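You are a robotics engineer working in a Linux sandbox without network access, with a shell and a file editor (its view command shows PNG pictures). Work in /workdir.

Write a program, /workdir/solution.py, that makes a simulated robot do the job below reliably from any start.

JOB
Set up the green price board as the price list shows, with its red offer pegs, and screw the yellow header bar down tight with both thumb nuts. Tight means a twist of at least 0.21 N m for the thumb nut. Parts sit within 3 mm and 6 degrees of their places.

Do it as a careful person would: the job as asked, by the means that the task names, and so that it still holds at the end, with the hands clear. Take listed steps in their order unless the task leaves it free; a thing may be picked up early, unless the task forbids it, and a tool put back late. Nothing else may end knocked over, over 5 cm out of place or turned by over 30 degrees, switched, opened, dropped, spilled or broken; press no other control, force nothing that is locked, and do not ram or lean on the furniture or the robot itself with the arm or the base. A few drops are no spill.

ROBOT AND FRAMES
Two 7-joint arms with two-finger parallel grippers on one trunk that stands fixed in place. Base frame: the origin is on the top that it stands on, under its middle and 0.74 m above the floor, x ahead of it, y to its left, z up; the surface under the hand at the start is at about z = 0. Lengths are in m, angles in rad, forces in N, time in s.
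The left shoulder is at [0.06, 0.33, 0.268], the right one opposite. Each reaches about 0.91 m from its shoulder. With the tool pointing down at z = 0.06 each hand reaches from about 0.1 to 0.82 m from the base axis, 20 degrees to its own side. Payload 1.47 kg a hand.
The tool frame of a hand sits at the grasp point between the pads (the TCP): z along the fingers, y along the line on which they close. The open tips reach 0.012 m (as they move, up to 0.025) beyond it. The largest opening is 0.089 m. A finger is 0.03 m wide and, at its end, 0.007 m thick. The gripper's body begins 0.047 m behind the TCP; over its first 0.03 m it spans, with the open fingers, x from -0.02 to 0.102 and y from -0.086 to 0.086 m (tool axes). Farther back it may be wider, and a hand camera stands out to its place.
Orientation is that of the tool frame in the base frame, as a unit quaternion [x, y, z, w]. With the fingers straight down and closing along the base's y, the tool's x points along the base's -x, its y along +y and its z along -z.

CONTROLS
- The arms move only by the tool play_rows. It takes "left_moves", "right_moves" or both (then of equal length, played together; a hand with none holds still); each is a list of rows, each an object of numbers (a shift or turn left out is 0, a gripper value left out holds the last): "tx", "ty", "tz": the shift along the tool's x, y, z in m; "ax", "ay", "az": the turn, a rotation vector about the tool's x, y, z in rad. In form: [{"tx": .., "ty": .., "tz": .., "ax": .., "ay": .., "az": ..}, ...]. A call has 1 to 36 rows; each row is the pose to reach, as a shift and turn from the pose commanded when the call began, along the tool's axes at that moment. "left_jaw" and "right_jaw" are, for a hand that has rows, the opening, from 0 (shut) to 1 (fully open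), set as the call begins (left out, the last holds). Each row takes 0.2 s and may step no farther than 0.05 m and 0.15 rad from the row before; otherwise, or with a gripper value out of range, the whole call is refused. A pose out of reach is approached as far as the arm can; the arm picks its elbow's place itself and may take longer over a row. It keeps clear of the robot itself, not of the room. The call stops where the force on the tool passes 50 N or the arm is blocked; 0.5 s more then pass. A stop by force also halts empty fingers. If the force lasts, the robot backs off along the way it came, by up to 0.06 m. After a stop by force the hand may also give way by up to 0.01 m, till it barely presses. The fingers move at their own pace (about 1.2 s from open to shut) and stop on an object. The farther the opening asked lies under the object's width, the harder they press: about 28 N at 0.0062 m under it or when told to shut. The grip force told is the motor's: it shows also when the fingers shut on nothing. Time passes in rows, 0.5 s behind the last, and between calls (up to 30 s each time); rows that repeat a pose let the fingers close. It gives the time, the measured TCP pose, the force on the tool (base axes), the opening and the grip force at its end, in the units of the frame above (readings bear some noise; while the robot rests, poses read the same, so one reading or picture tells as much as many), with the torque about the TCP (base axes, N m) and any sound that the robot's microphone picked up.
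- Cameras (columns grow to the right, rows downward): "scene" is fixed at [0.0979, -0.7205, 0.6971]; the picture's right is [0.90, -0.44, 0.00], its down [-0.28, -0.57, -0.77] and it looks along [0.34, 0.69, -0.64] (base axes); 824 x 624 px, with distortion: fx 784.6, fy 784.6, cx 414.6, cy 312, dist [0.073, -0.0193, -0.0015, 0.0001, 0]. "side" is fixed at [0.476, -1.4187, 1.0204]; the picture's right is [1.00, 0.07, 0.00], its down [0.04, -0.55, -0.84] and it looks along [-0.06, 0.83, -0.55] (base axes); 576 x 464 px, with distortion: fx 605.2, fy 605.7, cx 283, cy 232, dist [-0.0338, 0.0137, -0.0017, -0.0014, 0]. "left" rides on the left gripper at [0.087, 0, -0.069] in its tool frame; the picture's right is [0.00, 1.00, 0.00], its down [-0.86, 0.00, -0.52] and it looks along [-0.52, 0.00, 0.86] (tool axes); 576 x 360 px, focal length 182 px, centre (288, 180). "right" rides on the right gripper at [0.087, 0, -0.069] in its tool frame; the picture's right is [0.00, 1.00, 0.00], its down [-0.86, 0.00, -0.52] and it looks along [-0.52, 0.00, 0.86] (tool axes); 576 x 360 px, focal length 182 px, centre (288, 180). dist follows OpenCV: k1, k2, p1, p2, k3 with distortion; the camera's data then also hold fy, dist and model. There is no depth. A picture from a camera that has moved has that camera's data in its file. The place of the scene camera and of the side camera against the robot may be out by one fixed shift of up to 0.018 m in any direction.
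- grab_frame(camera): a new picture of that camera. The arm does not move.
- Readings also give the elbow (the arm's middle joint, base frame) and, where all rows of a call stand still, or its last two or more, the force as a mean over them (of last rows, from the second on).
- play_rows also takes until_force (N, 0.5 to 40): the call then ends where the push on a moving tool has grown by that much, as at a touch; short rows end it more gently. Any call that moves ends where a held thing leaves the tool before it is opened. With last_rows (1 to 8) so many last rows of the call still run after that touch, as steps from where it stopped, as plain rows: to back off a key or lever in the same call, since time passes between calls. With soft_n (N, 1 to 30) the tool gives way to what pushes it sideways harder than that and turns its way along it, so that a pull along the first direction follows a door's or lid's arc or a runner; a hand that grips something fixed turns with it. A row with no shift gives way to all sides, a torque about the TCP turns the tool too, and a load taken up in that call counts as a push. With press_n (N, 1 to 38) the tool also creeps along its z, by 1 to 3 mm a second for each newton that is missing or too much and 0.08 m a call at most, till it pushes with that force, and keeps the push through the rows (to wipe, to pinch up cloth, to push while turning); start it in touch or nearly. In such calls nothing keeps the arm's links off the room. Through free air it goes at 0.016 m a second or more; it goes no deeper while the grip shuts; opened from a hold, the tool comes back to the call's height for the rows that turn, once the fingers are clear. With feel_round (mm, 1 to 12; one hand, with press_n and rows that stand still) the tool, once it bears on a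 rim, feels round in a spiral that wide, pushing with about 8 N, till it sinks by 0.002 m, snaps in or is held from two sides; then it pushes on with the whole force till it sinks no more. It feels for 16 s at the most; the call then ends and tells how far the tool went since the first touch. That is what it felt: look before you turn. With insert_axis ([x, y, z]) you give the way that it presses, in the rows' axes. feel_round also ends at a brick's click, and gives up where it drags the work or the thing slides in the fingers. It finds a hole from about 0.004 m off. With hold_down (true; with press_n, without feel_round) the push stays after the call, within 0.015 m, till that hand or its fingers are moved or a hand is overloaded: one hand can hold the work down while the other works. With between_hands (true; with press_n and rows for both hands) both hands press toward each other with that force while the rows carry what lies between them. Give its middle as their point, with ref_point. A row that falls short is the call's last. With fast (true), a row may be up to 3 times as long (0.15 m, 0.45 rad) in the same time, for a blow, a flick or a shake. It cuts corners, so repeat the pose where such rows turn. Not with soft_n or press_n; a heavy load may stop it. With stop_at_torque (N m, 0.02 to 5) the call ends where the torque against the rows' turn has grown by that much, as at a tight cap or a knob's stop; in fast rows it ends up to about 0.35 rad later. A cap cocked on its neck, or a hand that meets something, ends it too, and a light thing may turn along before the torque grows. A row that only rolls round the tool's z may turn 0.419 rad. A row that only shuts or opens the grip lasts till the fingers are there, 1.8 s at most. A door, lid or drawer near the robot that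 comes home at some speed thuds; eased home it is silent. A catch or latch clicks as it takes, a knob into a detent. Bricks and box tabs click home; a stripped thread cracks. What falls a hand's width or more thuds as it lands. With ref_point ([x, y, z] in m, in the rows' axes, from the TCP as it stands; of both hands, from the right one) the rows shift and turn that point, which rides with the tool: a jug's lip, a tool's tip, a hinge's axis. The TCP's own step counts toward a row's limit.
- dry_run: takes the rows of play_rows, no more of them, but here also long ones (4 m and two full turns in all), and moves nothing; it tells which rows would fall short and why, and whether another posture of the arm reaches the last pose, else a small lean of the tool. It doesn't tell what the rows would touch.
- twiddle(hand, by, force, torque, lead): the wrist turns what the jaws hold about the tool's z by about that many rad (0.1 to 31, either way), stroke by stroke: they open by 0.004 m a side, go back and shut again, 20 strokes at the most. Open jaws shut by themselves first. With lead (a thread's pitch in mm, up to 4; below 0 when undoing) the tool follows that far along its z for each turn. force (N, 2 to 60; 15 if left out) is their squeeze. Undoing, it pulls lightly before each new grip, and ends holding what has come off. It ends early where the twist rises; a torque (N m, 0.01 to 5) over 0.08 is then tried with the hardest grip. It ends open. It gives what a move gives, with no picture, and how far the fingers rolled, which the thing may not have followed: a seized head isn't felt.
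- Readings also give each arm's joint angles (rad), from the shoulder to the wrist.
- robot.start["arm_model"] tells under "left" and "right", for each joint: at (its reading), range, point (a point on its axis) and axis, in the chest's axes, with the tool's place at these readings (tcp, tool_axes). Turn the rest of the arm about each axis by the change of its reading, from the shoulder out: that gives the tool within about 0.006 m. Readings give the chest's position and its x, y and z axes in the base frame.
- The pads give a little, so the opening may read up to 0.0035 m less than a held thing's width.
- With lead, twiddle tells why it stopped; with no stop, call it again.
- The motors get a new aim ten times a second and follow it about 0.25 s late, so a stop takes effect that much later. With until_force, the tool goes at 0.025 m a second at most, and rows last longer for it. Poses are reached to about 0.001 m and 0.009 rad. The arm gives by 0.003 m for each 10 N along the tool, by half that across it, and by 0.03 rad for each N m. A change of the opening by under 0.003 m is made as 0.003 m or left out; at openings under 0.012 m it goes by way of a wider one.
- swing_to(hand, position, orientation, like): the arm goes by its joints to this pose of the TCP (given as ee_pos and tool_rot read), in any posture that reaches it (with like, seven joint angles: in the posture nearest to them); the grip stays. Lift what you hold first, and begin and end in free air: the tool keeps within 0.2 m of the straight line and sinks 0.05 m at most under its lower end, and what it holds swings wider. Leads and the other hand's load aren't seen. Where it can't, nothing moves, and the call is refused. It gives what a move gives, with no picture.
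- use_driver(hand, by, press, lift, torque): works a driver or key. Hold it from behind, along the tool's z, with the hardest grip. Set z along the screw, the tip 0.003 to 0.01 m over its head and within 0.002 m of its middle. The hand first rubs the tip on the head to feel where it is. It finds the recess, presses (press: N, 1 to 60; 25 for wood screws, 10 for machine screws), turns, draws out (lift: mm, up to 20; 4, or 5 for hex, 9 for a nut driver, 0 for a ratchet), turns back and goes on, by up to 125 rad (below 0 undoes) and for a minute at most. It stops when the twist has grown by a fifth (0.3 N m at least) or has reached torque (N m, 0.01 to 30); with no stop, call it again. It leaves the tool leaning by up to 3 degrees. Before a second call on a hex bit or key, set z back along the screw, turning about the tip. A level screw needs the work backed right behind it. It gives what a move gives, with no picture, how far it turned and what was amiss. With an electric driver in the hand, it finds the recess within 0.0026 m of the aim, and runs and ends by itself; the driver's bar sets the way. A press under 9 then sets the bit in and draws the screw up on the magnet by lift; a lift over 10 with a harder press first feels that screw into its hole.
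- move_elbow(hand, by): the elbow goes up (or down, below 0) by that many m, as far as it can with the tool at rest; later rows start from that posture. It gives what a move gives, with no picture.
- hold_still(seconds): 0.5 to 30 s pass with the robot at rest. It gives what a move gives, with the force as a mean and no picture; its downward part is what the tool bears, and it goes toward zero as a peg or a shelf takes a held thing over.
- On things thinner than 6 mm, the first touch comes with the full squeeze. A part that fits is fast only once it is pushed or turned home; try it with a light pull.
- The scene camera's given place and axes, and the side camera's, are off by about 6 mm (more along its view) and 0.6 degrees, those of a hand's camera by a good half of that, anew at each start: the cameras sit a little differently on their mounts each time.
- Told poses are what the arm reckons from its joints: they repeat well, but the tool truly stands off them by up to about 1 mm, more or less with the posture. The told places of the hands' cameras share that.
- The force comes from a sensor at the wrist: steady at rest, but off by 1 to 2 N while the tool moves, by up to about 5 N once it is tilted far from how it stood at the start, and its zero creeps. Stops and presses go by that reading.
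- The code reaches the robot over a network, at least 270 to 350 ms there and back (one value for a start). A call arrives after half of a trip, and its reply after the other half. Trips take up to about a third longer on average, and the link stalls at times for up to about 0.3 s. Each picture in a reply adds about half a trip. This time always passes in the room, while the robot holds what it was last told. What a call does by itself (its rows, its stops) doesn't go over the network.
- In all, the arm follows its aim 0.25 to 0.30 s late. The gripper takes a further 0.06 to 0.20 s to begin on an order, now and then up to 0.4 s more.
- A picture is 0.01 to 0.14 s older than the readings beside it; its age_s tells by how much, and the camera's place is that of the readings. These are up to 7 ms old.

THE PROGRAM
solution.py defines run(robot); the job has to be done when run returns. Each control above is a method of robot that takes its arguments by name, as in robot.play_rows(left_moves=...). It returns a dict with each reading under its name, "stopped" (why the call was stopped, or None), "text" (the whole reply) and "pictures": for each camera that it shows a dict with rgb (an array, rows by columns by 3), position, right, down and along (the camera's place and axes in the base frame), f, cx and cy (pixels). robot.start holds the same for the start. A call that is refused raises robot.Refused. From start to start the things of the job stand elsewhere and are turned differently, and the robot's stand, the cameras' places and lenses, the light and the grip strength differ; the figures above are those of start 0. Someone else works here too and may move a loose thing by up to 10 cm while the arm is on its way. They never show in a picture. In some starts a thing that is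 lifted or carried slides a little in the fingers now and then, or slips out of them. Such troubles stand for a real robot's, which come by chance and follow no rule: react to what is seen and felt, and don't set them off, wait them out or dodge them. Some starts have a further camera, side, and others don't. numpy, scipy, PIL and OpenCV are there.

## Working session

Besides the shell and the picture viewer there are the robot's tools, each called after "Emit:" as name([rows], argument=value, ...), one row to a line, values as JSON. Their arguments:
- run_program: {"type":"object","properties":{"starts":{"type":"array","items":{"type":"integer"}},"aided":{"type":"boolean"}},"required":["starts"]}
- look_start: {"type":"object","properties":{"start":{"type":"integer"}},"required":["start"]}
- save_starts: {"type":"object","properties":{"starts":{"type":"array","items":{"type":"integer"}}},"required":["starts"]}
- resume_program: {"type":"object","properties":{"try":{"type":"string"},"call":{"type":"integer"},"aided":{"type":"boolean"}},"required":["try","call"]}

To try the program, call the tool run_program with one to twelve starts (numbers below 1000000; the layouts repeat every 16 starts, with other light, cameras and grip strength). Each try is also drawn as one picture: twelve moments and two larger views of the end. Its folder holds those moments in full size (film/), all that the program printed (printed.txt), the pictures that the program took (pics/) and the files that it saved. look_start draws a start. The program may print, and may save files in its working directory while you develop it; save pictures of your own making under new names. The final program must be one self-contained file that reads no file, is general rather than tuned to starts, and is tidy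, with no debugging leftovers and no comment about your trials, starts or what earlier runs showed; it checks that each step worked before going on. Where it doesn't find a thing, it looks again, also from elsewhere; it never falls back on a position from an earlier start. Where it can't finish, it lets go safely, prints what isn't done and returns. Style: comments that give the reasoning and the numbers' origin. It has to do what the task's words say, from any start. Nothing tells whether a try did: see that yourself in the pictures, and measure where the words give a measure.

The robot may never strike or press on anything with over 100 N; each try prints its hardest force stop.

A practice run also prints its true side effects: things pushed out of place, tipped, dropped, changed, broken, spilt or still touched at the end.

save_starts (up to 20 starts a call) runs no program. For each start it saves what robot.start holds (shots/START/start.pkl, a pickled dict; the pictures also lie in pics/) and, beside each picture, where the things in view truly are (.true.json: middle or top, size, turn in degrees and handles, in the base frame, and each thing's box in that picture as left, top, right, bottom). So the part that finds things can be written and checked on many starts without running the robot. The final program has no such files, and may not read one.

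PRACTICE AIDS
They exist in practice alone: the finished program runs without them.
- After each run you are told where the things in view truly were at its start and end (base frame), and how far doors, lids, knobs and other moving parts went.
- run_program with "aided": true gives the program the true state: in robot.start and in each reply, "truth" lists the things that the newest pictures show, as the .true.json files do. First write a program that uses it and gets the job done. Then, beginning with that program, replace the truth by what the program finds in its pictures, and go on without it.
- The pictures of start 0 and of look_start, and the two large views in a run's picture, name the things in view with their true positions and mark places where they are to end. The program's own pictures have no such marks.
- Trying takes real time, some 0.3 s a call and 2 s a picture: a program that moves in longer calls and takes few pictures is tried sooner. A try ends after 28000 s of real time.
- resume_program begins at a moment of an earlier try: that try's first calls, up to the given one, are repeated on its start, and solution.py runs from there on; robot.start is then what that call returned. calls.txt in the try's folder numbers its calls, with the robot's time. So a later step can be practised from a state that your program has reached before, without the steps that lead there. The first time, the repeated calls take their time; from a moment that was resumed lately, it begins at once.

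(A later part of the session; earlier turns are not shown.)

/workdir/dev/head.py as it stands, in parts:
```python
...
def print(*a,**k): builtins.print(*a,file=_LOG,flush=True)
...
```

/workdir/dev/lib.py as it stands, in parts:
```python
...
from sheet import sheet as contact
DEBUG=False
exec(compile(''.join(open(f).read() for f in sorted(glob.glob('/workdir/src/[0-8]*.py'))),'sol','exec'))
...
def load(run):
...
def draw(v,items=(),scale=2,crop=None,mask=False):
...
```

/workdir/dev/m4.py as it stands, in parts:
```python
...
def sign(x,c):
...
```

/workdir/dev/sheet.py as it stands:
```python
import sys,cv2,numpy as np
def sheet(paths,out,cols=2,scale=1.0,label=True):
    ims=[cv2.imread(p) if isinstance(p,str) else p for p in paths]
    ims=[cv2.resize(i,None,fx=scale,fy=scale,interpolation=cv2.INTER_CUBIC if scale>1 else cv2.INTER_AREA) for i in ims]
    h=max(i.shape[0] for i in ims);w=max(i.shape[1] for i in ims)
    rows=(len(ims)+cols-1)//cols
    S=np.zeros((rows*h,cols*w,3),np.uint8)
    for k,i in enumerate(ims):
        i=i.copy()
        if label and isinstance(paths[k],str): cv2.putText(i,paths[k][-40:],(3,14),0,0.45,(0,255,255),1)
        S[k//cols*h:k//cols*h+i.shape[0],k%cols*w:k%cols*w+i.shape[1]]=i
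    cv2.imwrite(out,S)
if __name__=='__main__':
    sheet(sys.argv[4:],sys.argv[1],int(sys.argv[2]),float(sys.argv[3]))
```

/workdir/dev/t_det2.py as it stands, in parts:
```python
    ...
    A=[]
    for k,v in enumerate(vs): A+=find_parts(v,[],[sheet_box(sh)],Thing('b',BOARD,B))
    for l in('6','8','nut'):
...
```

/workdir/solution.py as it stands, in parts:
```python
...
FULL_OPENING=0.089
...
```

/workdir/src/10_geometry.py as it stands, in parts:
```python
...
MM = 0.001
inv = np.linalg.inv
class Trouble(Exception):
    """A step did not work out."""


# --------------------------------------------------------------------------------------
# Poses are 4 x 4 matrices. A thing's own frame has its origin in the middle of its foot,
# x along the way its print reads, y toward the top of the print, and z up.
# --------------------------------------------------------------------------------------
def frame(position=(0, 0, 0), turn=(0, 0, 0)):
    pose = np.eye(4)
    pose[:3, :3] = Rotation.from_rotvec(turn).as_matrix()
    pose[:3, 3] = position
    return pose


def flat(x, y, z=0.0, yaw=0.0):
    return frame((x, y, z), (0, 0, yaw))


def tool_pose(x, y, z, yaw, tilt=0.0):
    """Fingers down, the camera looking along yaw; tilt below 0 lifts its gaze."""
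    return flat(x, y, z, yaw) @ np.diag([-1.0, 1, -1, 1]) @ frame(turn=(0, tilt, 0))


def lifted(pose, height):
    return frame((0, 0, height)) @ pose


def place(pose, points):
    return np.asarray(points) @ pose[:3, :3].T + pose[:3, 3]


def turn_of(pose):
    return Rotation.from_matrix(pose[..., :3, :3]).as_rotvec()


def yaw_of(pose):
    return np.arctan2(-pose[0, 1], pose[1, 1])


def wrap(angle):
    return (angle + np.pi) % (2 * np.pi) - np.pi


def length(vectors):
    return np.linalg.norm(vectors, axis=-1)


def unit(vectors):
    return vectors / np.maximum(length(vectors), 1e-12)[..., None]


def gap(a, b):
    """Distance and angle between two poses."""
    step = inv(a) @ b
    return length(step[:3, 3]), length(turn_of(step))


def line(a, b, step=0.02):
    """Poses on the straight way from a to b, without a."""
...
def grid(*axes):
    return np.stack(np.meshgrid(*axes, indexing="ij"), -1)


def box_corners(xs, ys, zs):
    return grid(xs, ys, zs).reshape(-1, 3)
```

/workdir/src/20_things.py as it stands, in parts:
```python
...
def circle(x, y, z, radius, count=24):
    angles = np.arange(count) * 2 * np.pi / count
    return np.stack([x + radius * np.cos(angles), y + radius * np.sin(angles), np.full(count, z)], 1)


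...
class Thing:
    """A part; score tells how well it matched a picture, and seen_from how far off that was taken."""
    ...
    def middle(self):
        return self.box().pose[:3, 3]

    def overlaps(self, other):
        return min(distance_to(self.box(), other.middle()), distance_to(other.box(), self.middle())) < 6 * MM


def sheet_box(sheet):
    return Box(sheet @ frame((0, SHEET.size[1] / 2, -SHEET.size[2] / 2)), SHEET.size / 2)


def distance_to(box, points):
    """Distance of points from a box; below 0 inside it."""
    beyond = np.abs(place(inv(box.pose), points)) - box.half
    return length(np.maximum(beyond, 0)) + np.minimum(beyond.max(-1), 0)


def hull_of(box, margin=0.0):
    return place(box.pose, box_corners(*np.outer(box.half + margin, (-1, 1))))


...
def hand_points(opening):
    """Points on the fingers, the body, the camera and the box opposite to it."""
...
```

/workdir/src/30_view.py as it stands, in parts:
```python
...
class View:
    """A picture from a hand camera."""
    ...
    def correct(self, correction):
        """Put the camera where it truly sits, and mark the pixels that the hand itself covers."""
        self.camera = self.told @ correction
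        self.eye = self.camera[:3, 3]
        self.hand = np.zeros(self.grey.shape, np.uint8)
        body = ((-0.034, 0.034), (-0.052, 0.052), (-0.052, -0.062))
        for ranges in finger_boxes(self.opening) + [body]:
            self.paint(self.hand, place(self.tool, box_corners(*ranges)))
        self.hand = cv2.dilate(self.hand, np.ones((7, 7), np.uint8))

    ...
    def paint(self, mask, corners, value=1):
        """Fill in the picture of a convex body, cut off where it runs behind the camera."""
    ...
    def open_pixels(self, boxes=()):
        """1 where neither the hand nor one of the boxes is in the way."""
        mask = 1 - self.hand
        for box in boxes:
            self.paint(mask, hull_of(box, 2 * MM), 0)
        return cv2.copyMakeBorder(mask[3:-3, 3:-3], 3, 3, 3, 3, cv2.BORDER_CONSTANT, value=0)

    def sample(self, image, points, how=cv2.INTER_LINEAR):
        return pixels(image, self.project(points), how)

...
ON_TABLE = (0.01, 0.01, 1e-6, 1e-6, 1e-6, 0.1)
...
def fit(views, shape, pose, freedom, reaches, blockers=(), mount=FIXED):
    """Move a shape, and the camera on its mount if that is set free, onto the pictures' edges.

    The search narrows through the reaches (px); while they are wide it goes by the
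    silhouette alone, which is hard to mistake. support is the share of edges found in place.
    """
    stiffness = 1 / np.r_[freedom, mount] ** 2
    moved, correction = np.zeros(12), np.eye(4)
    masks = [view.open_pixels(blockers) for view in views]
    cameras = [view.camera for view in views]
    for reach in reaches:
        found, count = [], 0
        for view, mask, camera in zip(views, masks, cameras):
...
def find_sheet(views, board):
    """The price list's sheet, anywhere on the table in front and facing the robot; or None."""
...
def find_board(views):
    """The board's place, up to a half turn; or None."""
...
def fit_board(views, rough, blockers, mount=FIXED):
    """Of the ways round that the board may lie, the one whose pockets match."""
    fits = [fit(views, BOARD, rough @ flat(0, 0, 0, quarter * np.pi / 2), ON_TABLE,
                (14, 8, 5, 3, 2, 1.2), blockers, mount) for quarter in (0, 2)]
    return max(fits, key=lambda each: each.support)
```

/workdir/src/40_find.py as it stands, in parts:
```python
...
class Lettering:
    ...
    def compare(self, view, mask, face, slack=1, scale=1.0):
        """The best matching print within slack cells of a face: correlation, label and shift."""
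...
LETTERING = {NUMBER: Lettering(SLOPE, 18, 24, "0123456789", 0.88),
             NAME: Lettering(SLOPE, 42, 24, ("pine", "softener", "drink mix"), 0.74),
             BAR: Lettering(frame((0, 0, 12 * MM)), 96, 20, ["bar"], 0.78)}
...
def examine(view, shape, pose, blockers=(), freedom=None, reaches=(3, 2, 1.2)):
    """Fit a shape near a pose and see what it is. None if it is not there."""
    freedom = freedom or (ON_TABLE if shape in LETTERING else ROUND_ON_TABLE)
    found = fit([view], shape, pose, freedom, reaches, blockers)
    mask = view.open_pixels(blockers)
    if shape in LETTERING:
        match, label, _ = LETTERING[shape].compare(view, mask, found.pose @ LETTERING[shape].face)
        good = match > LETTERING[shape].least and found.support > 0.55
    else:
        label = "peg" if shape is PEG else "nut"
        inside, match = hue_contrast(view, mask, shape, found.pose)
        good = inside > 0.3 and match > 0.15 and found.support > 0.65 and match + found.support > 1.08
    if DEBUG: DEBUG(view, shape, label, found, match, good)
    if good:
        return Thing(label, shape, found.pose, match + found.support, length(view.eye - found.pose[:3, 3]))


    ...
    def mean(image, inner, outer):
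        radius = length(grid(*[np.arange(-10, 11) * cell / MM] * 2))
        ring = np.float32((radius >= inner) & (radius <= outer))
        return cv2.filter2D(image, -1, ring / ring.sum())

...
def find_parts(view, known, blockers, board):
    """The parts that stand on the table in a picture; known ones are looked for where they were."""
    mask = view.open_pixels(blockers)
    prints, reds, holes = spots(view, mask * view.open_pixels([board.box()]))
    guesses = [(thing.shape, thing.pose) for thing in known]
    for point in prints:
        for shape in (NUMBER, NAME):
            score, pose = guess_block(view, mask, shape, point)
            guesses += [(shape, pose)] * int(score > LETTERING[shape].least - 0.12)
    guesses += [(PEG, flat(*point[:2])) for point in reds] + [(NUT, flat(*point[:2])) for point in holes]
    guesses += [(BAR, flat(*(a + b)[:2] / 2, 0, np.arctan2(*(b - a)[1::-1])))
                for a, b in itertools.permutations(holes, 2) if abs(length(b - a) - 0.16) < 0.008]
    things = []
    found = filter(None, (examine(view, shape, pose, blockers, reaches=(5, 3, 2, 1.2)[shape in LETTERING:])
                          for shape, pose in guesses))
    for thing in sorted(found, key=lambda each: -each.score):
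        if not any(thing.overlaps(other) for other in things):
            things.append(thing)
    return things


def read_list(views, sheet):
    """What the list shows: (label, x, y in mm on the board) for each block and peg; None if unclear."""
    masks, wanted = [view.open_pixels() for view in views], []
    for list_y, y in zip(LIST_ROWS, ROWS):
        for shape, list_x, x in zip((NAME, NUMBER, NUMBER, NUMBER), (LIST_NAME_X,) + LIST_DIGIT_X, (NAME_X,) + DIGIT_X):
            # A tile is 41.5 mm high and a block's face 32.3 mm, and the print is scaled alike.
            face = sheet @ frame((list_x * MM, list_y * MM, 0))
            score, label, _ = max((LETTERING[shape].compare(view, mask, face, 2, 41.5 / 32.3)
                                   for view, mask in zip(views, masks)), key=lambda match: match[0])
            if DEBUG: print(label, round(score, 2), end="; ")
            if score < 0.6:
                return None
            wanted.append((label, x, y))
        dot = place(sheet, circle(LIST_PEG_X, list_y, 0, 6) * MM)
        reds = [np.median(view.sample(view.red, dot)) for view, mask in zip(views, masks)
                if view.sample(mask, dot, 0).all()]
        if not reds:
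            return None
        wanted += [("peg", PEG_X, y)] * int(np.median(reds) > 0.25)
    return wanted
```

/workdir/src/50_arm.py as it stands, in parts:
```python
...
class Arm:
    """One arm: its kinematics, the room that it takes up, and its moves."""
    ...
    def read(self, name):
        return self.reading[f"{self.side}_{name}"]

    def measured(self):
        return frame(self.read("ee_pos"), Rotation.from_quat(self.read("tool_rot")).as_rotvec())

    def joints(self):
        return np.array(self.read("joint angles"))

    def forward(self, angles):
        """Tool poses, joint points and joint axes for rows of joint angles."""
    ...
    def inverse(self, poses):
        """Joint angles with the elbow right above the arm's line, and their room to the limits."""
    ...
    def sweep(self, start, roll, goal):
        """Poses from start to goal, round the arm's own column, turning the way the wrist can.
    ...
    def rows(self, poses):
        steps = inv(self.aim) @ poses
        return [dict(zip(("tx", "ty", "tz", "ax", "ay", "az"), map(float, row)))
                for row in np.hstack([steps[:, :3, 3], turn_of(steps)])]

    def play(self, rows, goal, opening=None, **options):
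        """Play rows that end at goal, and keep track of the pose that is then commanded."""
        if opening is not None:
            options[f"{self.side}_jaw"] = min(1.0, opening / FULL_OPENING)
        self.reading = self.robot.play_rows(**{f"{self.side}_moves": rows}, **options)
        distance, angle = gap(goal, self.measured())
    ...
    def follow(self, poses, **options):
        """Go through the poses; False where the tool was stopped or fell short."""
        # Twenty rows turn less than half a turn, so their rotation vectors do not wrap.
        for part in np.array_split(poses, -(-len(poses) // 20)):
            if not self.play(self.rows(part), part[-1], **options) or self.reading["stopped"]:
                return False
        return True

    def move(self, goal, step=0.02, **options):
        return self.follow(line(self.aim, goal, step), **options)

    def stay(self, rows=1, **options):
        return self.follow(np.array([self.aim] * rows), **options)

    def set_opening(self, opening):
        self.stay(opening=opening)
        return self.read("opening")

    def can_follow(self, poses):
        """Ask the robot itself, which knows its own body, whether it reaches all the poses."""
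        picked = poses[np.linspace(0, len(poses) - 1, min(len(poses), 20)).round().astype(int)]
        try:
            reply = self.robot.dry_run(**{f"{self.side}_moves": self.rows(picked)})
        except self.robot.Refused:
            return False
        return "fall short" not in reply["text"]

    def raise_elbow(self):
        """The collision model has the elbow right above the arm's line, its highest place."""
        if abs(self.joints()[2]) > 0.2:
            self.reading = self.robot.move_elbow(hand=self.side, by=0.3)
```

```bash
cd /workdir && cat > src/60_room.py <<'E'


# --------------------------------------------------------------------------------------
# What stands where, and which moves keep clear of it
# --------------------------------------------------------------------------------------

# The trunk's post, its plate and its mast, each as the two ends of an axis and a radius.
TRUNK = [((0, 0, 0), (0, 0, 0.06), 0.045), ((-0.09, 0, 0.105), (0.05, 0, 0.105), 0.03),
         ((0, 0, 0.11), (-0.13, 0, 0.7), 0.03)]


def distance_to_rod(a, b, radius, points):
    a, b = np.array(a), np.array(b)
    along = np.clip((points - a) @ (b - a) / ((b - a) @ (b - a)), 0, 1)
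    return length(points - a - along[..., None] * (b - a)) - radius


class Room:
    """The price list, the board, the parts, and a map of how high anything else may stand."""

    CELL = 0.012

    def __init__(self, arms):
        self.arms, self.sheet, self.board = arms, None, None
        self.loose = []    # parts that lie about, in the base frame
        self.mounted = []  # parts that are in place, in the board's frame
        self.voxels = grid(np.arange(-0.1, 0.95, self.CELL), np.arange(-0.85, 0.85, self.CELL),
                           np.arange(0.045, 0.3, 0.025))
        self.free = np.zeros(self.voxels.shape[:3], bool)
        self.heights = np.zeros(self.voxels.shape[:2])

    def on_board(self):
        """Boxes of the studs and of the parts that are in place."""
        studs = [Thing("stud", STUD, flat(x * MM, y * MM, BOARD_TOP)) for x, y in STUDS]
        return [Box(self.board @ thing.box().pose, thing.box().half) for thing in studs + self.mounted]

    def board_box(self):
        return Thing("board", BOARD, self.board).box()

    def blockers(self):
        return [sheet_box(self.sheet)] + self.on_board()

    def carve(self, view):
        """Air is free wherever a picture shows bare table, or the board, behind it."""
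        logs = np.log(cv2.GaussianBlur(view.rgb, (0, 0), 1.2) + 6)
        hue, mask = logs[..., :2] - logs[..., 1:], view.open_pixels([sheet_box(self.sheet)])
        rings = place(self.board, np.vstack([circle(0, 0, 0, radius, 60) for radius in (0.16, 0.2, 0.25)]))
        rings = rings[view.sample(mask, rings, 0) > 0]
        if len(rings) < 30:
            return
        # The table's hue varies by about 0.1 under shadows and glare; white and grey lie 0.2 off.
        bare = np.uint8((np.abs(hue - np.median(view.sample(hue, rings), 0)) < (0.12, 0.16)).all(2))
        view.paint(bare, hull_of(self.board_box()))
        bare = cv2.erode(bare * mask, np.ones((4, 4), np.uint8))
        self.free |= (view.sample(bare, self.voxels, 0) > 0) & (self.voxels[..., 2] < view.eye[2] - 0.02)
        # Things stand on the table, so each column is taken up to its lowest free level.
        lowest = self.free.argmax(2)
        heights = np.where(self.free.any(2), self.voxels[0, 0, lowest, 2] * (lowest > 0), 0.29)
        self.heights = ndimage.maximum_filter(heights, 3)

    def note(self, view):
        """Bring the loose parts up to date with a picture."""
        self.carve(view)
        mask = view.open_pixels(self.blockers())
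        seen = [thing for thing in self.loose if length(thing.middle() - view.eye) < 0.45
                and view.sample(mask, thing.middle(), 0)]
        found = find_parts(view, seen, self.blockers(), self.board_box())
        for old in list(self.loose):
            distance = length(old.middle() - view.eye)
            same = [new for new in found if new.overlaps(old)]
            if same and old.seen_from < 0.8 * distance and gap(old.pose, same[0].pose)[0] < 8 * MM:
                found.remove(same[0])
            elif same or (distance < 0.22 and view.sample(mask, hull_of(old.box()), 0).all()):
                self.loose.remove(old)
        self.loose += found

    def judge(self, arm, poses, opening, held=None, ignore=None):
        """Room to spare (below 0: not to be done) and the share of the hand that may meet clutter."""
        angles, spare = arm.inverse(poses)
        if spare.min() < 0.02:
            return -1.0, 1.0
        points = hand_points(opening)
        if held is not None:
            points = np.vstack([points, place(held.pose, held.shape.points[::4])])
        hand = points @ poses[:, :3, :3].transpose(0, 2, 1) + poses[:, None, :3, 3]
        balls, radii = arm.balls(angles)
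        # The first six balls are the shoulder, the upper arm and the elbow.
        spots = np.concatenate([hand, balls[:, 6:]], 1)
        sizes = np.r_[np.zeros(len(points)), radii[6:]]
        rods = TRUNK + [((*each.base, 0), (*each.base, 0.27), 0.052) for each in self.arms]
        rooms = [(distance_to_rod(*rod, spots) - sizes).min() - 0.004 for rod in rods]
        other, = (each for each in self.arms if each is not arm)
        far, far_radii = other.balls(other.joints()[None])
        rooms.append((length(balls[:, :, None] - far) - radii[:, None] - far_radii).min() - 0.03)
        if self.sheet is not None:
            rooms.append((distance_to(sheet_box(self.sheet), spots) - sizes).min() - 0.012)
            low = hand[hand[..., 2] < 0.07]
            boxes = [thing.box() for thing in self.loose if thing is not ignore] + self.on_board()
            rooms += [distance_to(box, low).min(initial=1) - MM for box in boxes + [self.board_box()]]
        cells = np.round((spots[..., :2] - self.voxels[0, 0, 0, :2]) / self.CELL).astype(int)
        cells = np.clip(cells, 0, np.array(self.heights.shape) - 1)
        crowded = self.heights[cells[..., 0], cells[..., 1]] > spots[..., 2] - sizes
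        return min(rooms), crowded.mean(1).max()

    def routes(self, arm, goal):
        """Ways to a goal, the shorter first: straight, or by way of higher and freer poses."""
        def stops(pose):
            x, y = arm.base + 0.3 * unit(pose[:2, 3] - arm.base)
            return [[]] + [[lifted(pose, z - pose[2, 3])] for z in (0.17, 0.25, 0.34) if z > pose[2, 3] + 0.02] \
                + [[tool_pose(x, y, z, yaw_of(pose))] for z in (0.2, 0.34)]

        ways = [[arm.aim] + first + last + [goal] for first in stops(arm.aim) for last in stops(goal)]
        for way in sorted(ways, key=lambda poses: sum(gap(a, b)[0] + 0.01 for a, b in zip(poses, poses[1:]))):
            rolls = np.r_[arm.joints()[6], arm.inverse(np.array(way[1:]))[0][:, 6]]
            yield np.vstack([arm.sweep(a, roll, b) for a, roll, b in zip(way, rolls, way[1:])])

    def route(self, arm, goal, opening, held=None):
        """The shortest clear way to a goal; failing that, the least crowded one; or None."""
        room, at_goal = self.judge(arm, goal[None], opening, held)
        if room < 0:
            return None
        # The way out of a tight place can be no better than that place.
        at_start = self.judge(arm, arm.aim[None], opening, held)
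        best, least = None, np.inf
        for poses in self.routes(arm, goal):
            if at_start[0] == -1:
                at_start = self.judge(arm, poses[2:3], opening, held)
            room, crowding = self.judge(arm, poses[2:] if len(poses) > 2 else poses, opening, held)
            if room >= min(0, at_start[0]) and room > -1 and crowding < least:
                best, least = poses, crowding
                if crowding <= max(at_goal, at_start[1]):
                    break
        return best
E
cat > src/70_hands.py <<'E'


# --------------------------------------------------------------------------------------
# Looking, picking up and putting in
# --------------------------------------------------------------------------------------

# pose is the tool's in the part's frame; a direct grip also fits between the parts on the board.
Grip = namedtuple("Grip", "pose width direct")

HOVER = 0.065        # lifts a held part's foot 2 cm above the studs and all that is on the board
SPARE = 0.010        # the fingers come down this much wider than a part, and let go by as much
STAGE = flat(0, 0.078, BOARD_TOP)  # the bare strip between the studs, where a part can be regripped


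def grips(shape):
    """All ways to hold a part, with the fingertips just clear of the board once it is in place."""
    tips = {PEG: 9.5, NUT: 5.0, BAR: 3.2}.get(shape, 10.2) * MM
    steps = 2 if shape is BAR else 4 if shape in LETTERING else 12
    for tilt in (0, -0.25, -0.45, 0.25, 0.45)[:1 if shape is BAR else None]:
        for yaw in np.arange(steps) * 2 * np.pi / steps:
            crosswise = abs(np.sin(yaw)) > 0.5 and shape in LETTERING
            # A leaning finger, 30 mm wide, dips one of its corners.
            height = max(tips, 3 * MM + 0.015 * abs(np.sin(tilt)))
            yield Grip(tool_pose(0, 0, height, yaw, tilt) @ frame((0, 0, -0.025)),
                       shape.size[0 if crosswise else 1], tilt == 0 and not crosswise)


def backed_off(pose, distance=HOVER):
    return pose @ frame((0, 0, -distance))


class Hands:
    """The two arms at work in the room, one at a time."""

    def __init__(self, robot):
        self.robot = robot
        self.arms = [Arm(robot, "left"), Arm(robot, "right")]
        self.room = Room(self.arms)
        self.corrections = {arm: np.eye(4) for arm in self.arms}
        self.active = None
        self.held = None  # the part in the active hand, in the tool's frame

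    def use(self, arm):
        if self.active not in (arm, None):
            self.park(self.active)
        self.active = arm

    def park(self, arm):
        """High up beside its own shoulder, where it is out of the other arm's way."""
        if not self.go(arm, tool_pose(0.23, arm.sign * 0.5, 0.35, -arm.sign * np.pi / 4)):
            raise Trouble(f"the {arm.side} arm found no way out")
        self.active = None

    def go(self, arm, goal, opening=None):
        """Travel through free air. False if there is no way; Trouble if the arm was stopped."""
        widest = max(opening or 0, arm.read("opening"))
        poses = self.room.route(arm, goal, widest, self.held)
        if poses is None or not arm.can_follow(poses):
            log("  no route", arm.side, xyz(goal), poses is None)  #DBG
            return False
        if not arm.follow(poses, opening=opening):
            raise Trouble(f"the {arm.side} arm did not get through: {arm.reading['stopped']}")
        arm.raise_elbow()
        return True

    def look(self, arm):
        picture = self.robot.grab_frame(camera=arm.side)["pictures"][arm.side]
        view = View(picture, arm.measured(), arm.read("opening"))
        view.correct(self.corrections[arm])
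        keep(self, arm, picture, view)  #DBG
        return view

    def look_from(self, arm, poses):
        """A picture from the first of the poses that is in the clear; or None."""
        for pose in poses:
            room, crowding = self.room.judge(arm, pose[None], FULL_OPENING)
            if room > 0.005 and crowding == 0:
                self.use(arm)
                if self.go(arm, pose, FULL_OPENING):
                    return self.look(arm)

    def refit_board(self, view):
        """The board slides under a few newtons, so it is measured anew before each use."""
        room = self.room
        blockers = room.blockers() + [thing.box() for thing in room.loose]
        if self.held is not None:
            blockers.append(Box(view.tool @ self.held.box().pose, self.held.box().half))
        found = fit([view], BOARD, room.board, ON_TABLE, (3, 2, 1.2), blockers)
        if found.support < 0.6:
            found = fit([view], BOARD, room.board, ON_TABLE, (20, 12, 8, 5, 3, 2, 1.2), blockers)
        log("  board", xyz(inv(room.board) @ found.pose), "%.2f" % found.support, found.count)  #DBG
        if found.support < 0.6 or found.count < 60:
            raise BoardLost("the board is not where it was")
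        room.board = found.pose

    def pick(self, arm, thing, grip):
        """Take a part after a close look at it. False if that look changes the plan."""
        self.use(arm)
        opening = grip.width + SPARE
        if not self.go(arm, backed_off(thing.pose @ grip.pose), opening):
            raise Trouble(f"no way to the {thing.label}")
        self.room.note(self.look(arm))
        same = [new for new in self.room.loose if new.label == thing.label
                and gap(new.pose, thing.pose)[0] < 0.008 and gap(new.pose, thing.pose)[1] < 0.2]
        log("  close look", [(t.label, xyz(t.pose), round(t.score, 2), round(t.seen_from, 2)) for t in same])  #DBG
        if not same or same[0] is thing:
            self.room.loose = [each for each in self.room.loose if each is not thing]
            return False
        thing, grasp = same[0], same[0].pose @ grip.pose
        if self.room.judge(arm, line(backed_off(grasp), grasp), opening, ignore=thing)[0] < 0:
            return False
        arm.move(backed_off(grasp, 0.035))
        width = arm.move(grasp, until_force=8) and arm.set_opening(0)
        log("  grip", width, xyz(inv(grasp) @ arm.measured()), arm.reading["stopped"])  #DBG
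        # The pads give by up to 3.5 mm.
        if not -3.5 * MM < width - grip.width < 2 * MM:
            arm.set_opening(opening)
            arm.move(backed_off(grasp))
            raise Trouble(f"the fingers did not close on the {thing.label}")
        self.room.loose.remove(thing)
        self.held = Thing(thing.label, thing.shape, inv(grip.pose))
        self.held.pose[0, 3] = (inv(arm.measured()) @ thing.pose)[0, 3]
        arm.move(backed_off(grasp))
        return True

    def check_hold(self, arm):
        if arm.read("opening") < self.held.shape.size[:2].min() - 6 * MM:
            label, self.held = self.held.label, None
            raise Trouble(f"the {label} slipped out of the fingers")

    def measure_hold(self, view):
        """Find the part between the pads, where it may have slid or swung."""
        shape, before = self.held.shape, view.tool @ self.held.pose
        turning = 0.01 if shape in LETTERING else 1e-6
        found = examine(view, shape, before, freedom=(0.003, 0.001, 0.0002, 0.001, 0.001, turning))
        log("  in hand", found and (found.label, xyz(inv(before) @ found.pose), round(found.score, 2)))  #DBG
        if found is None or found.label != self.held.label:
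            raise Trouble(f"the {self.held.label} is not in the hand as it should be")
        self.held.pose = inv(view.tool) @ found.pose

    def hover(self, arm, spot, grip):
        """Bring the held part above a spot on the board; returns the tool's pose that puts it there."""
        self.check_hold(arm)
        goal = self.room.board @ spot @ grip.pose
        if not self.go(arm, lifted(goal, grip.pose[2, 3] + HOVER - goal[2, 3] + 0.005)):
            raise Trouble(f"no way to the place of the {self.held.label}")
        self.check_hold(arm)
        view = self.look(arm)
        self.measure_hold(view)
        self.refit_board(view)
        return self.room.board @ spot @ inv(self.held.pose)

    def lower(self, arm, goal, entry):
        """Lower the held part till it touches; entry is the height over goal where it can first."""
        above = lifted(goal, entry + 3 * MM)
        arm.move(above)
        # The arm misses its aim by up to 1 mm, and by nearly the same just below.
        goal = above @ inv(arm.measured()) @ goal
        log("  trim", xyz(inv(above) @ arm.measured()))  #DBG
        arm.move(lifted(goal, entry + 2.5 * MM))
        arm.move(lifted(goal, -2 * MM), step=3 * MM, until_force=4)

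    def insert(self, arm, spot, grip, entry, slack):
        """Put the held part down to within slack of its spot; entry is the height of the rim."""
        for attempt in range(5):
            goal = self.hover(arm, spot, grip)

            def height():
                log("  height", xyz(inv(goal) @ arm.measured()), arm.read("force"), arm.reading["stopped"])  #DBG
                return arm.measured()[2, 3] - goal[2, 3]

            self.lower(arm, goal, entry - spot[2, 3])
            if slack < height() < entry - spot[2, 3] - 2 * MM:
                arm.stay(5, press_n=6)
            # Feeling round drags the board along, so a second look comes first.
            if height() > slack and (attempt > 0 or self.held.shape is BAR):
                arm.stay(2, press_n=8, feel_round=2)
            if height() <= slack:
                return
            arm.move(lifted(arm.aim, entry + 0.02 - spot[2, 3] - height()))
        raise Trouble(f"the {self.held.label} does not go into its place")

    def let_go(self, arm):
        arm.set_opening(arm.read("opening") + SPARE)
        self.held = None
        arm.move(backed_off(arm.aim, HOVER - 0.005))

    def set_down(self, arm, spot, grip):
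        """Stand the held part on the board, to take it again with a better grip."""
        self.lower(arm, self.hover(arm, spot, grip), 3 * MM)
        self.room.loose.append(Thing(self.held.label, self.held.shape, self.room.board @ spot))
        self.let_go(arm)
E
cat > src/80_job.py <<'E'


# --------------------------------------------------------------------------------------
# The job
# --------------------------------------------------------------------------------------

# A place to fill: spot is the part's pose in the board's frame, entry the height at which its
# foot meets the rim or the stud's tip, slack how far above the spot it may come to rest.
Slot = namedtuple("Slot", "label shape spot entry slack")
Plan = namedtuple("Plan", "cost arm thing grip slot spot putting")


def slots_for(wanted):
    """The list's four steps, in their order."""
    blocks, pegs = [], []
    for label, x, y in wanted:
        shape = PEG if label == "peg" else NUMBER if label.isdigit() else NAME
        slot = Slot(label, shape, flat(x * MM, y * MM, POCKET_FLOOR), BOARD_TOP, 1.5 * MM)
        (pegs if shape is PEG else blocks).append(slot)
    bar = Slot("bar", BAR, flat(0, STUDS[0][1] * MM, BOARD_TOP), STUD_TOP, 2 * MM)
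    # A nut slides 7.5 mm down its stud before the thread takes.
    nuts = [Slot("nut", NUT, flat(x * MM, y * MM, STUD_TOP - 7.5 * MM), STUD_TOP, 3 * MM) for x, y in STUDS]
    return [blocks, pegs, [bar], nuts]


class Job(Hands):
    def __init__(self, robot):
        super().__init__(robot)
        self.steps = None
        self.searched = []

    # ---- Getting to know the table

    def get_ready(self):
        """Rise above all things, unwind the wrists and clear the view."""
        for arm in self.arms:
            x, y, _ = arm.aim[:3, 3]
            unwind = -0.7 * np.sign(arm.forward(arm.joints()[None])[2][0, 6, 2] * arm.joints()[6])
            arm.move(tool_pose(x - 0.03, y, 0.35, yaw_of(arm.aim) + unwind))
            arm.raise_elbow()
            self.park(arm)

    def overview(self, x=0.36):
        """Pictures from above the height of the price list, looking to both sides."""
        views = {}
        for arm in self.arms:
            poses = [tool_pose(x, arm.sign * y, 0.31, arm.sign * yaw)
                     for y, yaw in ((0.28, -np.pi / 2), (0, -np.pi / 2), (0.25, np.pi / 2))]
            views[arm] = list(filter(None, (self.look_from(arm, [pose]) for pose in poses)))
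        return views

    def calibrate(self, arm):
        """Find how the camera sits on its mount, from pictures taken all round the board.

        Opposite headings tell the camera's shift from the board's place, and standpoints
        18 cm apart tell its turn from the board's.
        """
        x, y, _ = self.room.board[:3, 3]
        views = []
        for k, bearing in enumerate(np.arange(6) * np.pi / 3):
            views.append(self.look_from(arm, [
                tool_pose(x + 0.09 * np.cos(bearing), y + 0.09 * np.sin(bearing), z, bearing + turn)
                for z in ((0.13, 0.17)[k % 2], 0.22) for turn in (np.pi / 2, -np.pi / 2)]))
        views = list(filter(None, views))
        found = fit_board(views, self.room.board, [sheet_box(self.room.sheet)], (0.002,) * 6)
        log("calibrate", arm.side, len(views), xyz(found.pose), "%.2f" % found.support, found.correction[:3, 3] * 1000, turn_of(found.correction) * 1000)  #DBG
        if len(views) < 3 or found.support < 0.75:
            raise BoardLost("the board could not be measured")
        self.room.board = found.pose
        self.corrections[arm] = self.corrections[arm] @ found.correction
        return views

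    def survey(self, x):
        """Find the board and the price list, calibrate both cameras, and read the list."""
        room, views = self.room, self.overview(x)
        high = sum(views.values(), [])
        board = find_board(high)
        sheet = None if board is None else find_sheet(high, board)
        if sheet is None:
            raise Trouble("the board or the price list was not found")
        room.board, room.sheet = board, sheet
        for view in high:
            room.carve(view)
        for arm in self.arms[::-1]:
            views[arm] += self.calibrate(arm)
            for view in views[arm]:
                view.correct(self.corrections[arm])
        views = sum(views.values(), [])
        room.sheet = fit(views, SHEET, sheet, (0.01, 0.01, 0.002, 0.01, 0.05, 0.05), (4, 4, 3, 2, 1.2)).pose
        for view in views:
            room.note(view)
            self.searched.append(view.eye)
        wanted = read_list(views, room.sheet)
        log("list", wanted and [w[0] for w in wanted], xyz(room.sheet), "\n", [(t.label, xyz(t.pose)) for t in room.loose])  #DBG
        if wanted is None:
            raise Trouble("the price list could not be read")
        self.steps = slots_for(wanted)

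    def search(self):
        """Look from one more place, as far as may be from the earlier ones. False if none is left."""
        places = box_corners(np.arange(0.16, 0.7, 0.08), np.arange(-0.56, 0.6, 0.08), [0.2])
        fresh = length(places[:, None, :2] - np.reshape(self.searched + [(9, 9, 9)], (-1, 3))[:, :2]).min(1)
        merit = np.minimum(fresh, 0.16) - 0.25 * length(places - self.room.board[:3, 3])
        for index in np.argsort(-merit):
            if fresh[index] > 0.1:
                spot = places[index]
                self.searched.append(spot)
                arm = min(self.arms, key=lambda each: length(each.base - spot[:2]) - 0.15 * (each is self.active))
                home = np.arctan2(*(self.room.board[:2, 3] - spot[:2])[::-1])
                view = self.look_from(arm, [tool_pose(*spot, home + turn) for turn in (np.pi, 1.6, -1.6, 0)])
                if view is not None:
                    self.room.note(view)
                    log("search", arm.side, spot, sorted(t.label for t in self.room.loose))  #DBG
                    return True
        return False

    # ---- Choosing who takes what, and how

    def price(self, arm, pose, grip, ignore=None):
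        """What speaks against working at a pose: infinite if it is not to be done."""
        room, crowding = self.room.judge(arm, np.array([backed_off(pose), pose]), grip.width + SPARE, ignore=ignore)
        return np.inf if room < 0 else 30 * crowding + 0.004 / (0.002 + room) + 0.3 * abs(arm.inverse(pose[None])[0][0, 6])

    def puttings(self, arm, slot, grip):
        """The cheapest way to put a part into its slot with a grip: cost and spot."""
        turns = [0.0] if slot.shape in LETTERING else np.arange(12) * np.pi / 6
        spots = [slot.spot @ flat(0, 0, 0, turn) for turn in turns]
        return min(((self.price(arm, self.room.board @ spot @ grip.pose, grip), spot) for spot in spots),
                   key=lambda each: each[0])

    def plans(self, slots, direct):
        for slot, arm in itertools.product(slots, self.arms):
            for thing in (each for each in self.room.loose if each.label == slot.label):
                for grip in (each for each in grips(slot.shape) if each.direct or not direct):
                    cost = self.price(arm, thing.pose @ grip.pose, grip, thing) + (arm is not self.active)
                    if cost == np.inf:
                        continue
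                    if direct:
                        putting, spot = self.puttings(arm, slot, grip)
                    else:
                        spots = [STAGE @ flat(0, 0, 0, turn) for turn in np.arange(12) * np.pi / 6]
                        putting, spot = min(((self.price(arm, self.room.board @ spot @ grip.pose, grip)
                                              + 3 * abs(wrap(yaw_of(spot))) * (slot.shape in LETTERING), spot)
                                             for spot in spots), key=lambda each: each[0])
                    if putting < np.inf:
                        yield Plan(cost + putting + 3 * (1 + grip.pose[2, 2]) * 10, arm, thing, grip, slot, spot, direct)

    def choose(self, slots):
        for direct in (True, False):
            plans = list(self.plans(slots, direct))
            if plans:
                return min(plans, key=lambda plan: plan.cost)

    # ---- The steps

    def in_place(self, view, slot):
        pose, blockers = self.room.board @ slot.spot, [sheet_box(self.room.sheet)]
        if slot.shape in LETTERING:
            lettering = LETTERING[slot.shape]
            score, label, shift = lettering.compare(view, view.open_pixels(blockers), pose @ lettering.face, 3)
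            log("  in place", label, "%.2f" % score, shift * 1000)  #DBG
            return label == slot.label and score > lettering.least - 0.08 and length(shift) < 2 * MM
        found = examine(view, slot.shape, pose, blockers)
        log("  in place", found and (xyz(inv(pose) @ found.pose), round(found.score, 2)))  #DBG
        return found is not None and gap(found.pose, pose)[0] < 2 * MM

    def carry_out(self, plan):
        """True once the plan's slot is filled."""
        arm, slot = plan.arm, plan.slot
        log("plan", slot.label, xyz(slot.spot), arm.side, xyz(plan.thing.pose), "grip", xyz(plan.grip.pose), "%.2f" % plan.grip.pose[2, 2], plan.putting, "%.1f" % plan.cost, arm.reading["clock"])  #DBG
        if not self.pick(arm, plan.thing, plan.grip):
            return False
        if not plan.putting:
            self.set_down(arm, plan.spot, plan.grip)
            return False
        self.insert(arm, plan.spot, plan.grip, slot.entry, slot.slack)
        if slot.shape is NUT:
            self.screw_down(arm)
            slot = slot._replace(spot=lifted(slot.spot, NUT_SEAT - slot.spot[2, 3]))
        self.let_go(arm)
        self.room.mounted.append(Thing(slot.label, slot.shape, slot.spot))
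        view = self.look(arm)
        self.refit_board(view)
        if not self.in_place(view, slot):
            log("  NOT IN PLACE")  #DBG
        return True

    def fill(self, slots):
        for _ in range(4 * len(slots) + 40):
            if not slots:
                return
            plan = self.choose(slots)
            if plan is None:
                if not self.search():
                    break
            elif self.carry_out(plan):
                slots[:] = [slot for slot in slots if slot is not plan.slot]
        raise Trouble("a part was not found or could not be taken")

    def screw_down(self, arm):
        pass

    def do(self):
        self.get_ready()
        self.survey(0.36)
        for slots in self.steps[:3]:
            self.fill(slots)
        self.use(None)


NUT_SEAT = BOARD_TOP + BAR.size[2]


def run(robot):
    Job(robot).do()
E
python - <<'E'
import re
s=open('src/10_geometry.py').read()
s=s.replace('''    """A step did not work out."""
''','''    """A step did not work out."""


class BoardLost(Trouble):
    """The board is not where it was last seen."""
''')
open('src/10_geometry.py','w').write(s)
s=open('src/40_find.py').read()
s=s.replace("view.open_pixels([board.box()])","view.open_pixels([board])")
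s=s.replace("    if DEBUG: DEBUG(view, shape, label, found, match, good)\n","    if DEBUG: DEBUG(view, shape, label, found, match, good)  #DBG\n")
s=s.replace('''            if DEBUG: print(label, round(score, 2), end="; ")\n''','')
open('src/40_find.py','w').write(s)
s=open('src/30_view.py').read()
s=s.replace("body = ((-0.034, 0.034), (-0.052, 0.052), (-0.052, -0.062))","body = ((-0.034, 0.034), (-0.055, 0.055), (-0.048, -0.062))")
open('src/30_view.py','w').write(s)
s=open('src/50_arm.py').read()
s=s.replace('''        if abs(self.joints()[2]) > 0.2:
''','''        nominal = self.forward(self.inverse(self.aim[None])[0])[1][0, 3]
        if length(nominal - self.forward(self.joints()[None])[1][0, 3]) > 0.04:
''')
s=s.replace('''            self.reading = self.robot.move_elbow(hand=self.side, by=0.3)''','''            self.reading = self.robot.move_elbow(hand=self.side, by=0.3)
            log("  elbow", self.joints())  #DBG''')
s=s.replace('''        return "fall short" not in reply["text"]''','''        if "fall short" in reply["text"]: log("  dry run", reply["text"][:300])  #DBG
        return "fall short" not in reply["text"]''')
open('src/50_arm.py','w').write(s)
E
cat > dev/tail.py <<'E'


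import pickle as _pickle, time as _time, traceback as _tb
np.set_printoptions(suppress=True, linewidth=200, precision=1)
DEBUG = None
_LOG = open('log.txt', 'w'); _PICS = []
def log(*a): print(*a, file=_LOG, flush=True)
def xyz(T): return str(np.r_[T[:3, 3] * 1000, np.degrees(yaw_of(T))].round(1).tolist())
def keep(job, arm, picture, view):
    _PICS.append(dict(cam=arm.side, tool=view.tool, opening=view.opening, correction=job.corrections[arm], board=job.room.board, sheet=job.room.sheet,
                      held=job.held and (job.held.label, job.held.pose), tag='', mounted=[(t.label, t.pose) for t in job.room.mounted], loose=[(t.label, t.pose) for t in job.room.loose], **picture))
    log('  pic', len(_PICS) - 1, arm.side, xyz(view.tool))
_run = run
def run(robot):
    t = _time.time()
    try: _run(robot)
    except Exception: log(_tb.format_exc()); print('EXC', _tb.format_exc()[-300:])
    finally:
        log('real %.0f cpu %.0f' % (_time.time() - t, _time.process_time())); _pickle.dump(_PICS, open('pics.pkl', 'wb'))
E
cat > dev/build.py <<'E'
import glob,sys
s=''.join(open(f).read() for f in sorted(glob.glob('/workdir/src/*.py')))
if 'final' in sys.argv: s=''.join(l for l in s.splitlines(True) if '#DBG' not in l)
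else: s+=open('/workdir/dev/tail.py').read()
open('/workdir/solution.py','w').write(s); compile(s,'solution.py','exec'); print(len(s.splitlines()),'lines')
E
sed -i "s/^DEBUG=False/DEBUG=False\ndef log(*a): print(*a)\ndef keep(*a): pass/" dev/lib.py; sed -i "s/Thing('b',BOARD,B))/Thing('b',BOARD,B).box())/" dev/t_det2.py; python dev/build.py
```

```text
1408 lines
```

Emit:
run_program(starts=[8])

```text
start 8: the program ran to its end; ended at 3 s after 2 calls; force stops 0; side effects: none; picture: runs/018_start8/film.png
truly, at the start (base frame, m): price board middle [0.286, 0.022, 0.023], turned 5.0 degrees; pine name block middle [0.304, -0.154, 0.016], turned -95.0 degrees; number one block middle [0.349, 0.234, 0.016], turned -80.0 degrees; number two block middle [0.314, 0.354, 0.016], turned -58.0 degrees; number zero block middle [0.404, 0.174, 0.016], turned -98.0 degrees; offer peg middle [0.068, -0.082, 0.012], turned -153.0 degrees; softener name block middle [0.437, -0.063, 0.016], turned -84.0 degrees; number one block middle [0.296, 0.199, 0.016], turned -88.0 degrees; number seven block middle [0.13, 0.045, 0.016], turned -101.0 degrees; number five block middle [0.408, 0.262, 0.016], turned -100.0 degrees; drink mix name block middle [0.218, -0.165, 0.016], turned -56.0 degrees; number three block middle [0.22, 0.185, 0.016], turned -73.0 degrees; number four block middle [0.354, 0.18, 0.016], turned -94.0 degrees; number nine block middle [0.136, 0.131, 0.016], turned -73.0 degrees; offer peg middle [0.353, -0.217, 0.012], turned -98.0 degrees; header bar middle [0.432, -0.242, 0.006], turned -84.0 degrees
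truly, at the end (base frame, m): price board middle [0.286, 0.022, 0.023], turned 5.0 degrees; pine name block middle [0.304, -0.154, 0.016], turned -95.0 degrees; number one block middle [0.349, 0.234, 0.016], turned -80.0 degrees; number two block middle [0.314, 0.354, 0.016], turned -58.0 degrees; number zero block middle [0.404, 0.174, 0.016], turned -98.0 degrees; offer peg middle [0.068, -0.082, 0.012], turned -153.0 degrees; softener name block middle [0.437, -0.063, 0.016], turned -84.0 degrees; number one block middle [0.296, 0.199, 0.016], turned -88.0 degrees; number seven block middle [0.13, 0.045, 0.016], turned -101.0 degrees; number five block middle [0.408, 0.262, 0.016], turned -100.0 degrees; drink mix name block middle [0.218, -0.165, 0.016], turned -56.0 degrees; number three block middle [0.22, 0.185, 0.016], turned -73.0 degrees; number four block middle [0.354, 0.18, 0.016], turned -94.0 degrees; number nine block middle [0.136, 0.131, 0.016], turned -73.0 degrees; offer peg middle [0.353, -0.217, 0.012], turned -98.0 degrees; header bar middle [0.432, -0.242, 0.006], turned -84.0 degrees
EXC on.py", line 1378, in do
    self.get_ready()
    ~~~~~~~~~~~~~~^^
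  File "solution.py", line 1215, in get_ready
    self.park(arm)
    ~~~~~~~~~^^^^^
  File "solution.py", line 1033, in park
    raise Trouble(f"the {arm.side} arm found no way out")
<run_path>.Trouble: the left arm found no way out
```

```bash
cd /workdir && head -5 runs/018_start8/log.txt | cut -c1-600; cat runs/018_start8/calls.txt | cut -c1-200
```

```text
  dry run left hand would fall short: row 14, 15, 16, 17, 18, 19 (row 14: the arm would meet the robot's body; short by 0.003 m and 1.047 rad; another posture of the arm reaches the last pose)
  no route left [230.0, 500.0, 350.0, -45.0] False
Traceback (most recent call last):
  File "solution.py", line 1405, in run
    try: _run(robot)
1 2.0 s play_rows
2 2.4 s dry_run
```

```bash
cd /workdir && python - <<'E'
s=open('src/50_arm.py').read()
s=s.replace('''        steps = inv(self.aim) @ poses
        return [dict(zip(("tx", "ty", "tz", "ax", "ay", "az"), map(float, row)))
                for row in np.hstack([steps[:, :3, 3], turn_of(steps)])]
''','''        steps = inv(self.aim) @ poses
        turns = turn_of(steps)
        # Past half a turn a rotation vector flips, and the robot would go the other way round.
        for before, turn in zip(turns, turns[1:]):
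            if length(turn - before) > np.pi:
                turn -= 2 * np.pi * unit(turn)
        return [dict(zip(("tx", "ty", "tz", "ax", "ay", "az"), map(float, row)))
                for row in np.hstack([steps[:, :3, 3], turns])]
''').replace("        # Twenty rows turn less than half a turn, so their rotation vectors do not wrap.\n","")
open('src/50_arm.py','w').write(s)
E
python dev/build.py
```

```text
1412 lines
```

Emit:
run_program(starts=[8])

```text
start 8: the program ran to its end; ended at 185 s after 87 calls; force stops 0; side effects: pb name2 is still touched; picture: runs/019_start8/film.png
truly, at the start (base frame, m): price board middle [0.286, 0.022, 0.023], turned 5.0 degrees; pine name block middle [0.304, -0.154, 0.016], turned -95.0 degrees; number one block middle [0.349, 0.234, 0.016], turned -80.0 degrees; number two block middle [0.314, 0.354, 0.016], turned -58.0 degrees; number zero block middle [0.404, 0.174, 0.016], turned -98.0 degrees; offer peg middle [0.068, -0.082, 0.012], turned -153.0 degrees; softener name block middle [0.437, -0.063, 0.016], turned -84.0 degrees; number one block middle [0.296, 0.199, 0.016], turned -88.0 degrees; number seven block middle [0.13, 0.045, 0.016], turned -101.0 degrees; number five block middle [0.408, 0.262, 0.016], turned -100.0 degrees; drink mix name block middle [0.218, -0.165, 0.016], turned -56.0 degrees; number three block middle [0.22, 0.185, 0.016], turned -73.0 degrees; number four block middle [0.354, 0.18, 0.016], turned -94.0 degrees; number nine block middle [0.136, 0.131, 0.016], turned -73.0 degrees; offer peg middle [0.353, -0.217, 0.012], turned -98.0 degrees; header bar middle [0.432, -0.242, 0.006], turned -84.0 degrees
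truly, at the end (base frame, m): price board middle [0.286, 0.022, 0.023], turned 5.0 degrees; pine name block middle [0.304, -0.154, 0.016], turned -95.0 degrees; number one block middle [0.349, 0.234, 0.016], turned -80.0 degrees; number two block middle [0.314, 0.354, 0.016], turned -58.0 degrees; number zero block middle [0.404, 0.174, 0.016], turned -98.0 degrees; offer peg middle [0.068, -0.082, 0.012], turned -153.0 degrees; softener name block middle [0.437, -0.063, 0.016], turned -84.0 degrees; number one block middle [0.296, 0.199, 0.016], turned -88.0 degrees; number seven block middle [0.13, 0.045, 0.016], turned -101.0 degrees; number five block middle [0.408, 0.262, 0.016], turned -100.0 degrees; drink mix name block middle [0.233, -0.066, 0.086], turned 5.0 degrees; number three block middle [0.22, 0.185, 0.016], turned -73.0 degrees; number four block middle [0.354, 0.18, 0.016], turned -94.0 degrees; number nine block middle [0.136, 0.131, 0.016], turned -73.0 degrees; offer peg middle [0.353, -0.217, 0.012], turned -98.0 degrees; header bar middle [0.432, -0.242, 0.006], turned -84.0 degrees
EXC rip)
  File "solution.py", line 1135, in hover
    self.measure_hold(view)
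    ~~~~~~~~~~~~~~~~~^^^^^^
  File "solution.py", line 1124, in measure_hold
    raise Trouble(f"the {self.held.label} is not in the hand as it should be")
<run_path>.Trouble: the drink mix is not in the hand as it should be
```

```bash
cd /workdir && grep -v "  pic" runs/019_start8/log.txt | cut -c1-330 | head -70
```

```text
  elbow [ 1.1 -0.3 -0.5  2.  -0.2  1.5 -1.8]
  elbow [-0.5 -0.8 -0.2  2.3 -0.1  1.6  1.8]
  elbow [-0.2 -0.6  0.3  2.3  0.2  1.4  1.5]
  elbow [-0.2 -0.2  0.9  1.9  0.2  1.3  2.3]
  elbow [-1.  -0.8  0.1  2.3  0.1  1.6  1.5]
  elbow [ 0.6 -0.3  0.6  2.5  0.2  0.9 -0.5]
calibrate right 5 [284.8, 21.3, 0.0, 5.2] 0.98 [-3.4 -2.   2.6] [ 0.1 -3.7 -1.3]
  elbow [-1.  -0.8  0.1  2.3  0.1  1.6  1.4]
  elbow [ 0.4 -0.3  0.3  2.5  0.1  0.9  0.1]
  elbow [ 0.5 -0.5  0.4  2.8  0.3  0.8  1.2]
  elbow [ 0.7 -0.4  0.4  2.6  0.2  0.9  2.6]
calibrate left 5 [286.0, 22.4, 0.0, 5.6] 0.96 [ 2.7 -3.7 -6.7] [ 2.2 -5.9 -4.3]
list ['pine', '1', '2', '0', 'peg', 'softener', '1', '7', '5', 'drink mix', '3', '4', '9', 'peg'] [475.9, 2.8, 0.3, -90.1] 
 [('nut', '[281.6, -271.4, -0.0, -0.0]'), ('0', '[402.9, 173.5, 0.0, -97.6]'), ('1', '[347.7, 234.6, -0.0, -78.8]'), ('2', '[312.8, 355.0, -0.0, -58.2]'), ('8', '[352.7, 306.7, -0.0, -90.3]'), ('5', '[407.0, 262.3, -0.0, -98.9]'), ('1', '[295.4, 199.3, 0.0, -87.8]'), ('3', '[218.9, 185.6, 0.0, -73.5]'), ('6', '[281.0, 243.5, -0.
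plan drink mix [-62.0, -82.0, 11.0, -0.0] left [216.7, -165.2, -0.0, -56.4] grip [0.0, 0.0, 35.2, 180.0] -1.00 True 1.4 141.8
  close look [('drink mix', '[217.9, -163.1, 0.0, -55.6]', np.float64(1.9), np.float64(0.2))]
  grip 0.03 [0.2, 0.1, -0.3, -0.0] None
  in hand None
Traceback (most recent call last):
  File "solution.py", line 1409, in run
    try: _run(robot)
         ~~~~^^^^^^^
  File "solution.py", line 1393, in run
    Job(robot).do()
    ~~~~~~~~~~~~~^^
  File "solution.py", line 1385, in do
    self.fill(slots)
    ~~~~~~~~~^^^^^^^
  File "solution.py", line 1374, in fill
    elif self.carry_out(plan):
         ~~~~~~~~~~~~~~^^^^^^
  File "solution.py", line 1354, in carry_out
    self.insert(arm, plan.spot, plan.grip, slot.entry, slot.slack)
    ~~~~~~~~~~~^^^^^^^^^^^^^^^^^^^^^^^^^^^^^^^^^^^^^^^^^^^^^^^^^^^
  File "solution.py", line 1152, in insert
    goal = self.hover(arm, spot, grip)
  File "solution.py", line 1135, in hover
    self.measure_hold(view)
    ~~~~~~~~~~~~~~~~~^^^^^^
  File "solution.py", line 1124, in measure_hold
    raise Trouble(f"the {self.held.label} is not in the hand as it should be")
<run_path>.Trouble: the drink mix is not in the hand as it should be

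real 211 cpu 40
```

```bash
cd /workdir && cat >> dev/lib.py <<'E'
def shape_of(l): return {'peg':PEG,'nut':NUT,'bar':BAR}.get(l) or (NUMBER if l.isdigit() else NAME)
_C={}
def pic(run,k):
    if run not in _C: _C[run]=pickle.load(open(glob.glob(f'/workdir/runs/{run}*/pics.pkl')[0],'rb'))
    if k is None: return len(_C[run])
    p=_C[run][k]; v=View(p,p['tool'],p['opening']); v.correct(p['correction']); v.p=p; return v
E
cat > dev/v.py <<'E'
import sys; sys.path.insert(0,"/workdir/dev")
from lib import *
run=sys.argv[1]; ims=[]; o=[a for a in sys.argv[2:] if a[0].isalpha()]
for k in [int(a) for a in sys.argv[2:] if not a[0].isalpha()]:
    v=pic(run,k); p=v.p; it=[]
    if 'raw' not in o:
        if p['held']: it.append((shape_of(p['held'][0]),v.tool@p['held'][1]))
        if p['board'] is not None: it.append((BOARD,p['board']))
        it+=[(shape_of(l),T,l) for l,T in p['loose']]
    im=draw(v,it,3 if 'zoom' in o else 1 if 'small' in o else 1.5,mask='mask' in o)
    if 'zoom' in o: im=im[300:840,560:1170]
    im=np.ascontiguousarray(im); cv2.putText(im,str(k),(4,16),0,.6,(0,255,255),2); ims.append(im)
contact(ims,'/workdir/view/a.png',min(len(ims),3 if 'zoom' in o or 'small' in o else 2))
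E
python dev/v.py 019 -2 -1 mask
```

```text
(no output)
```

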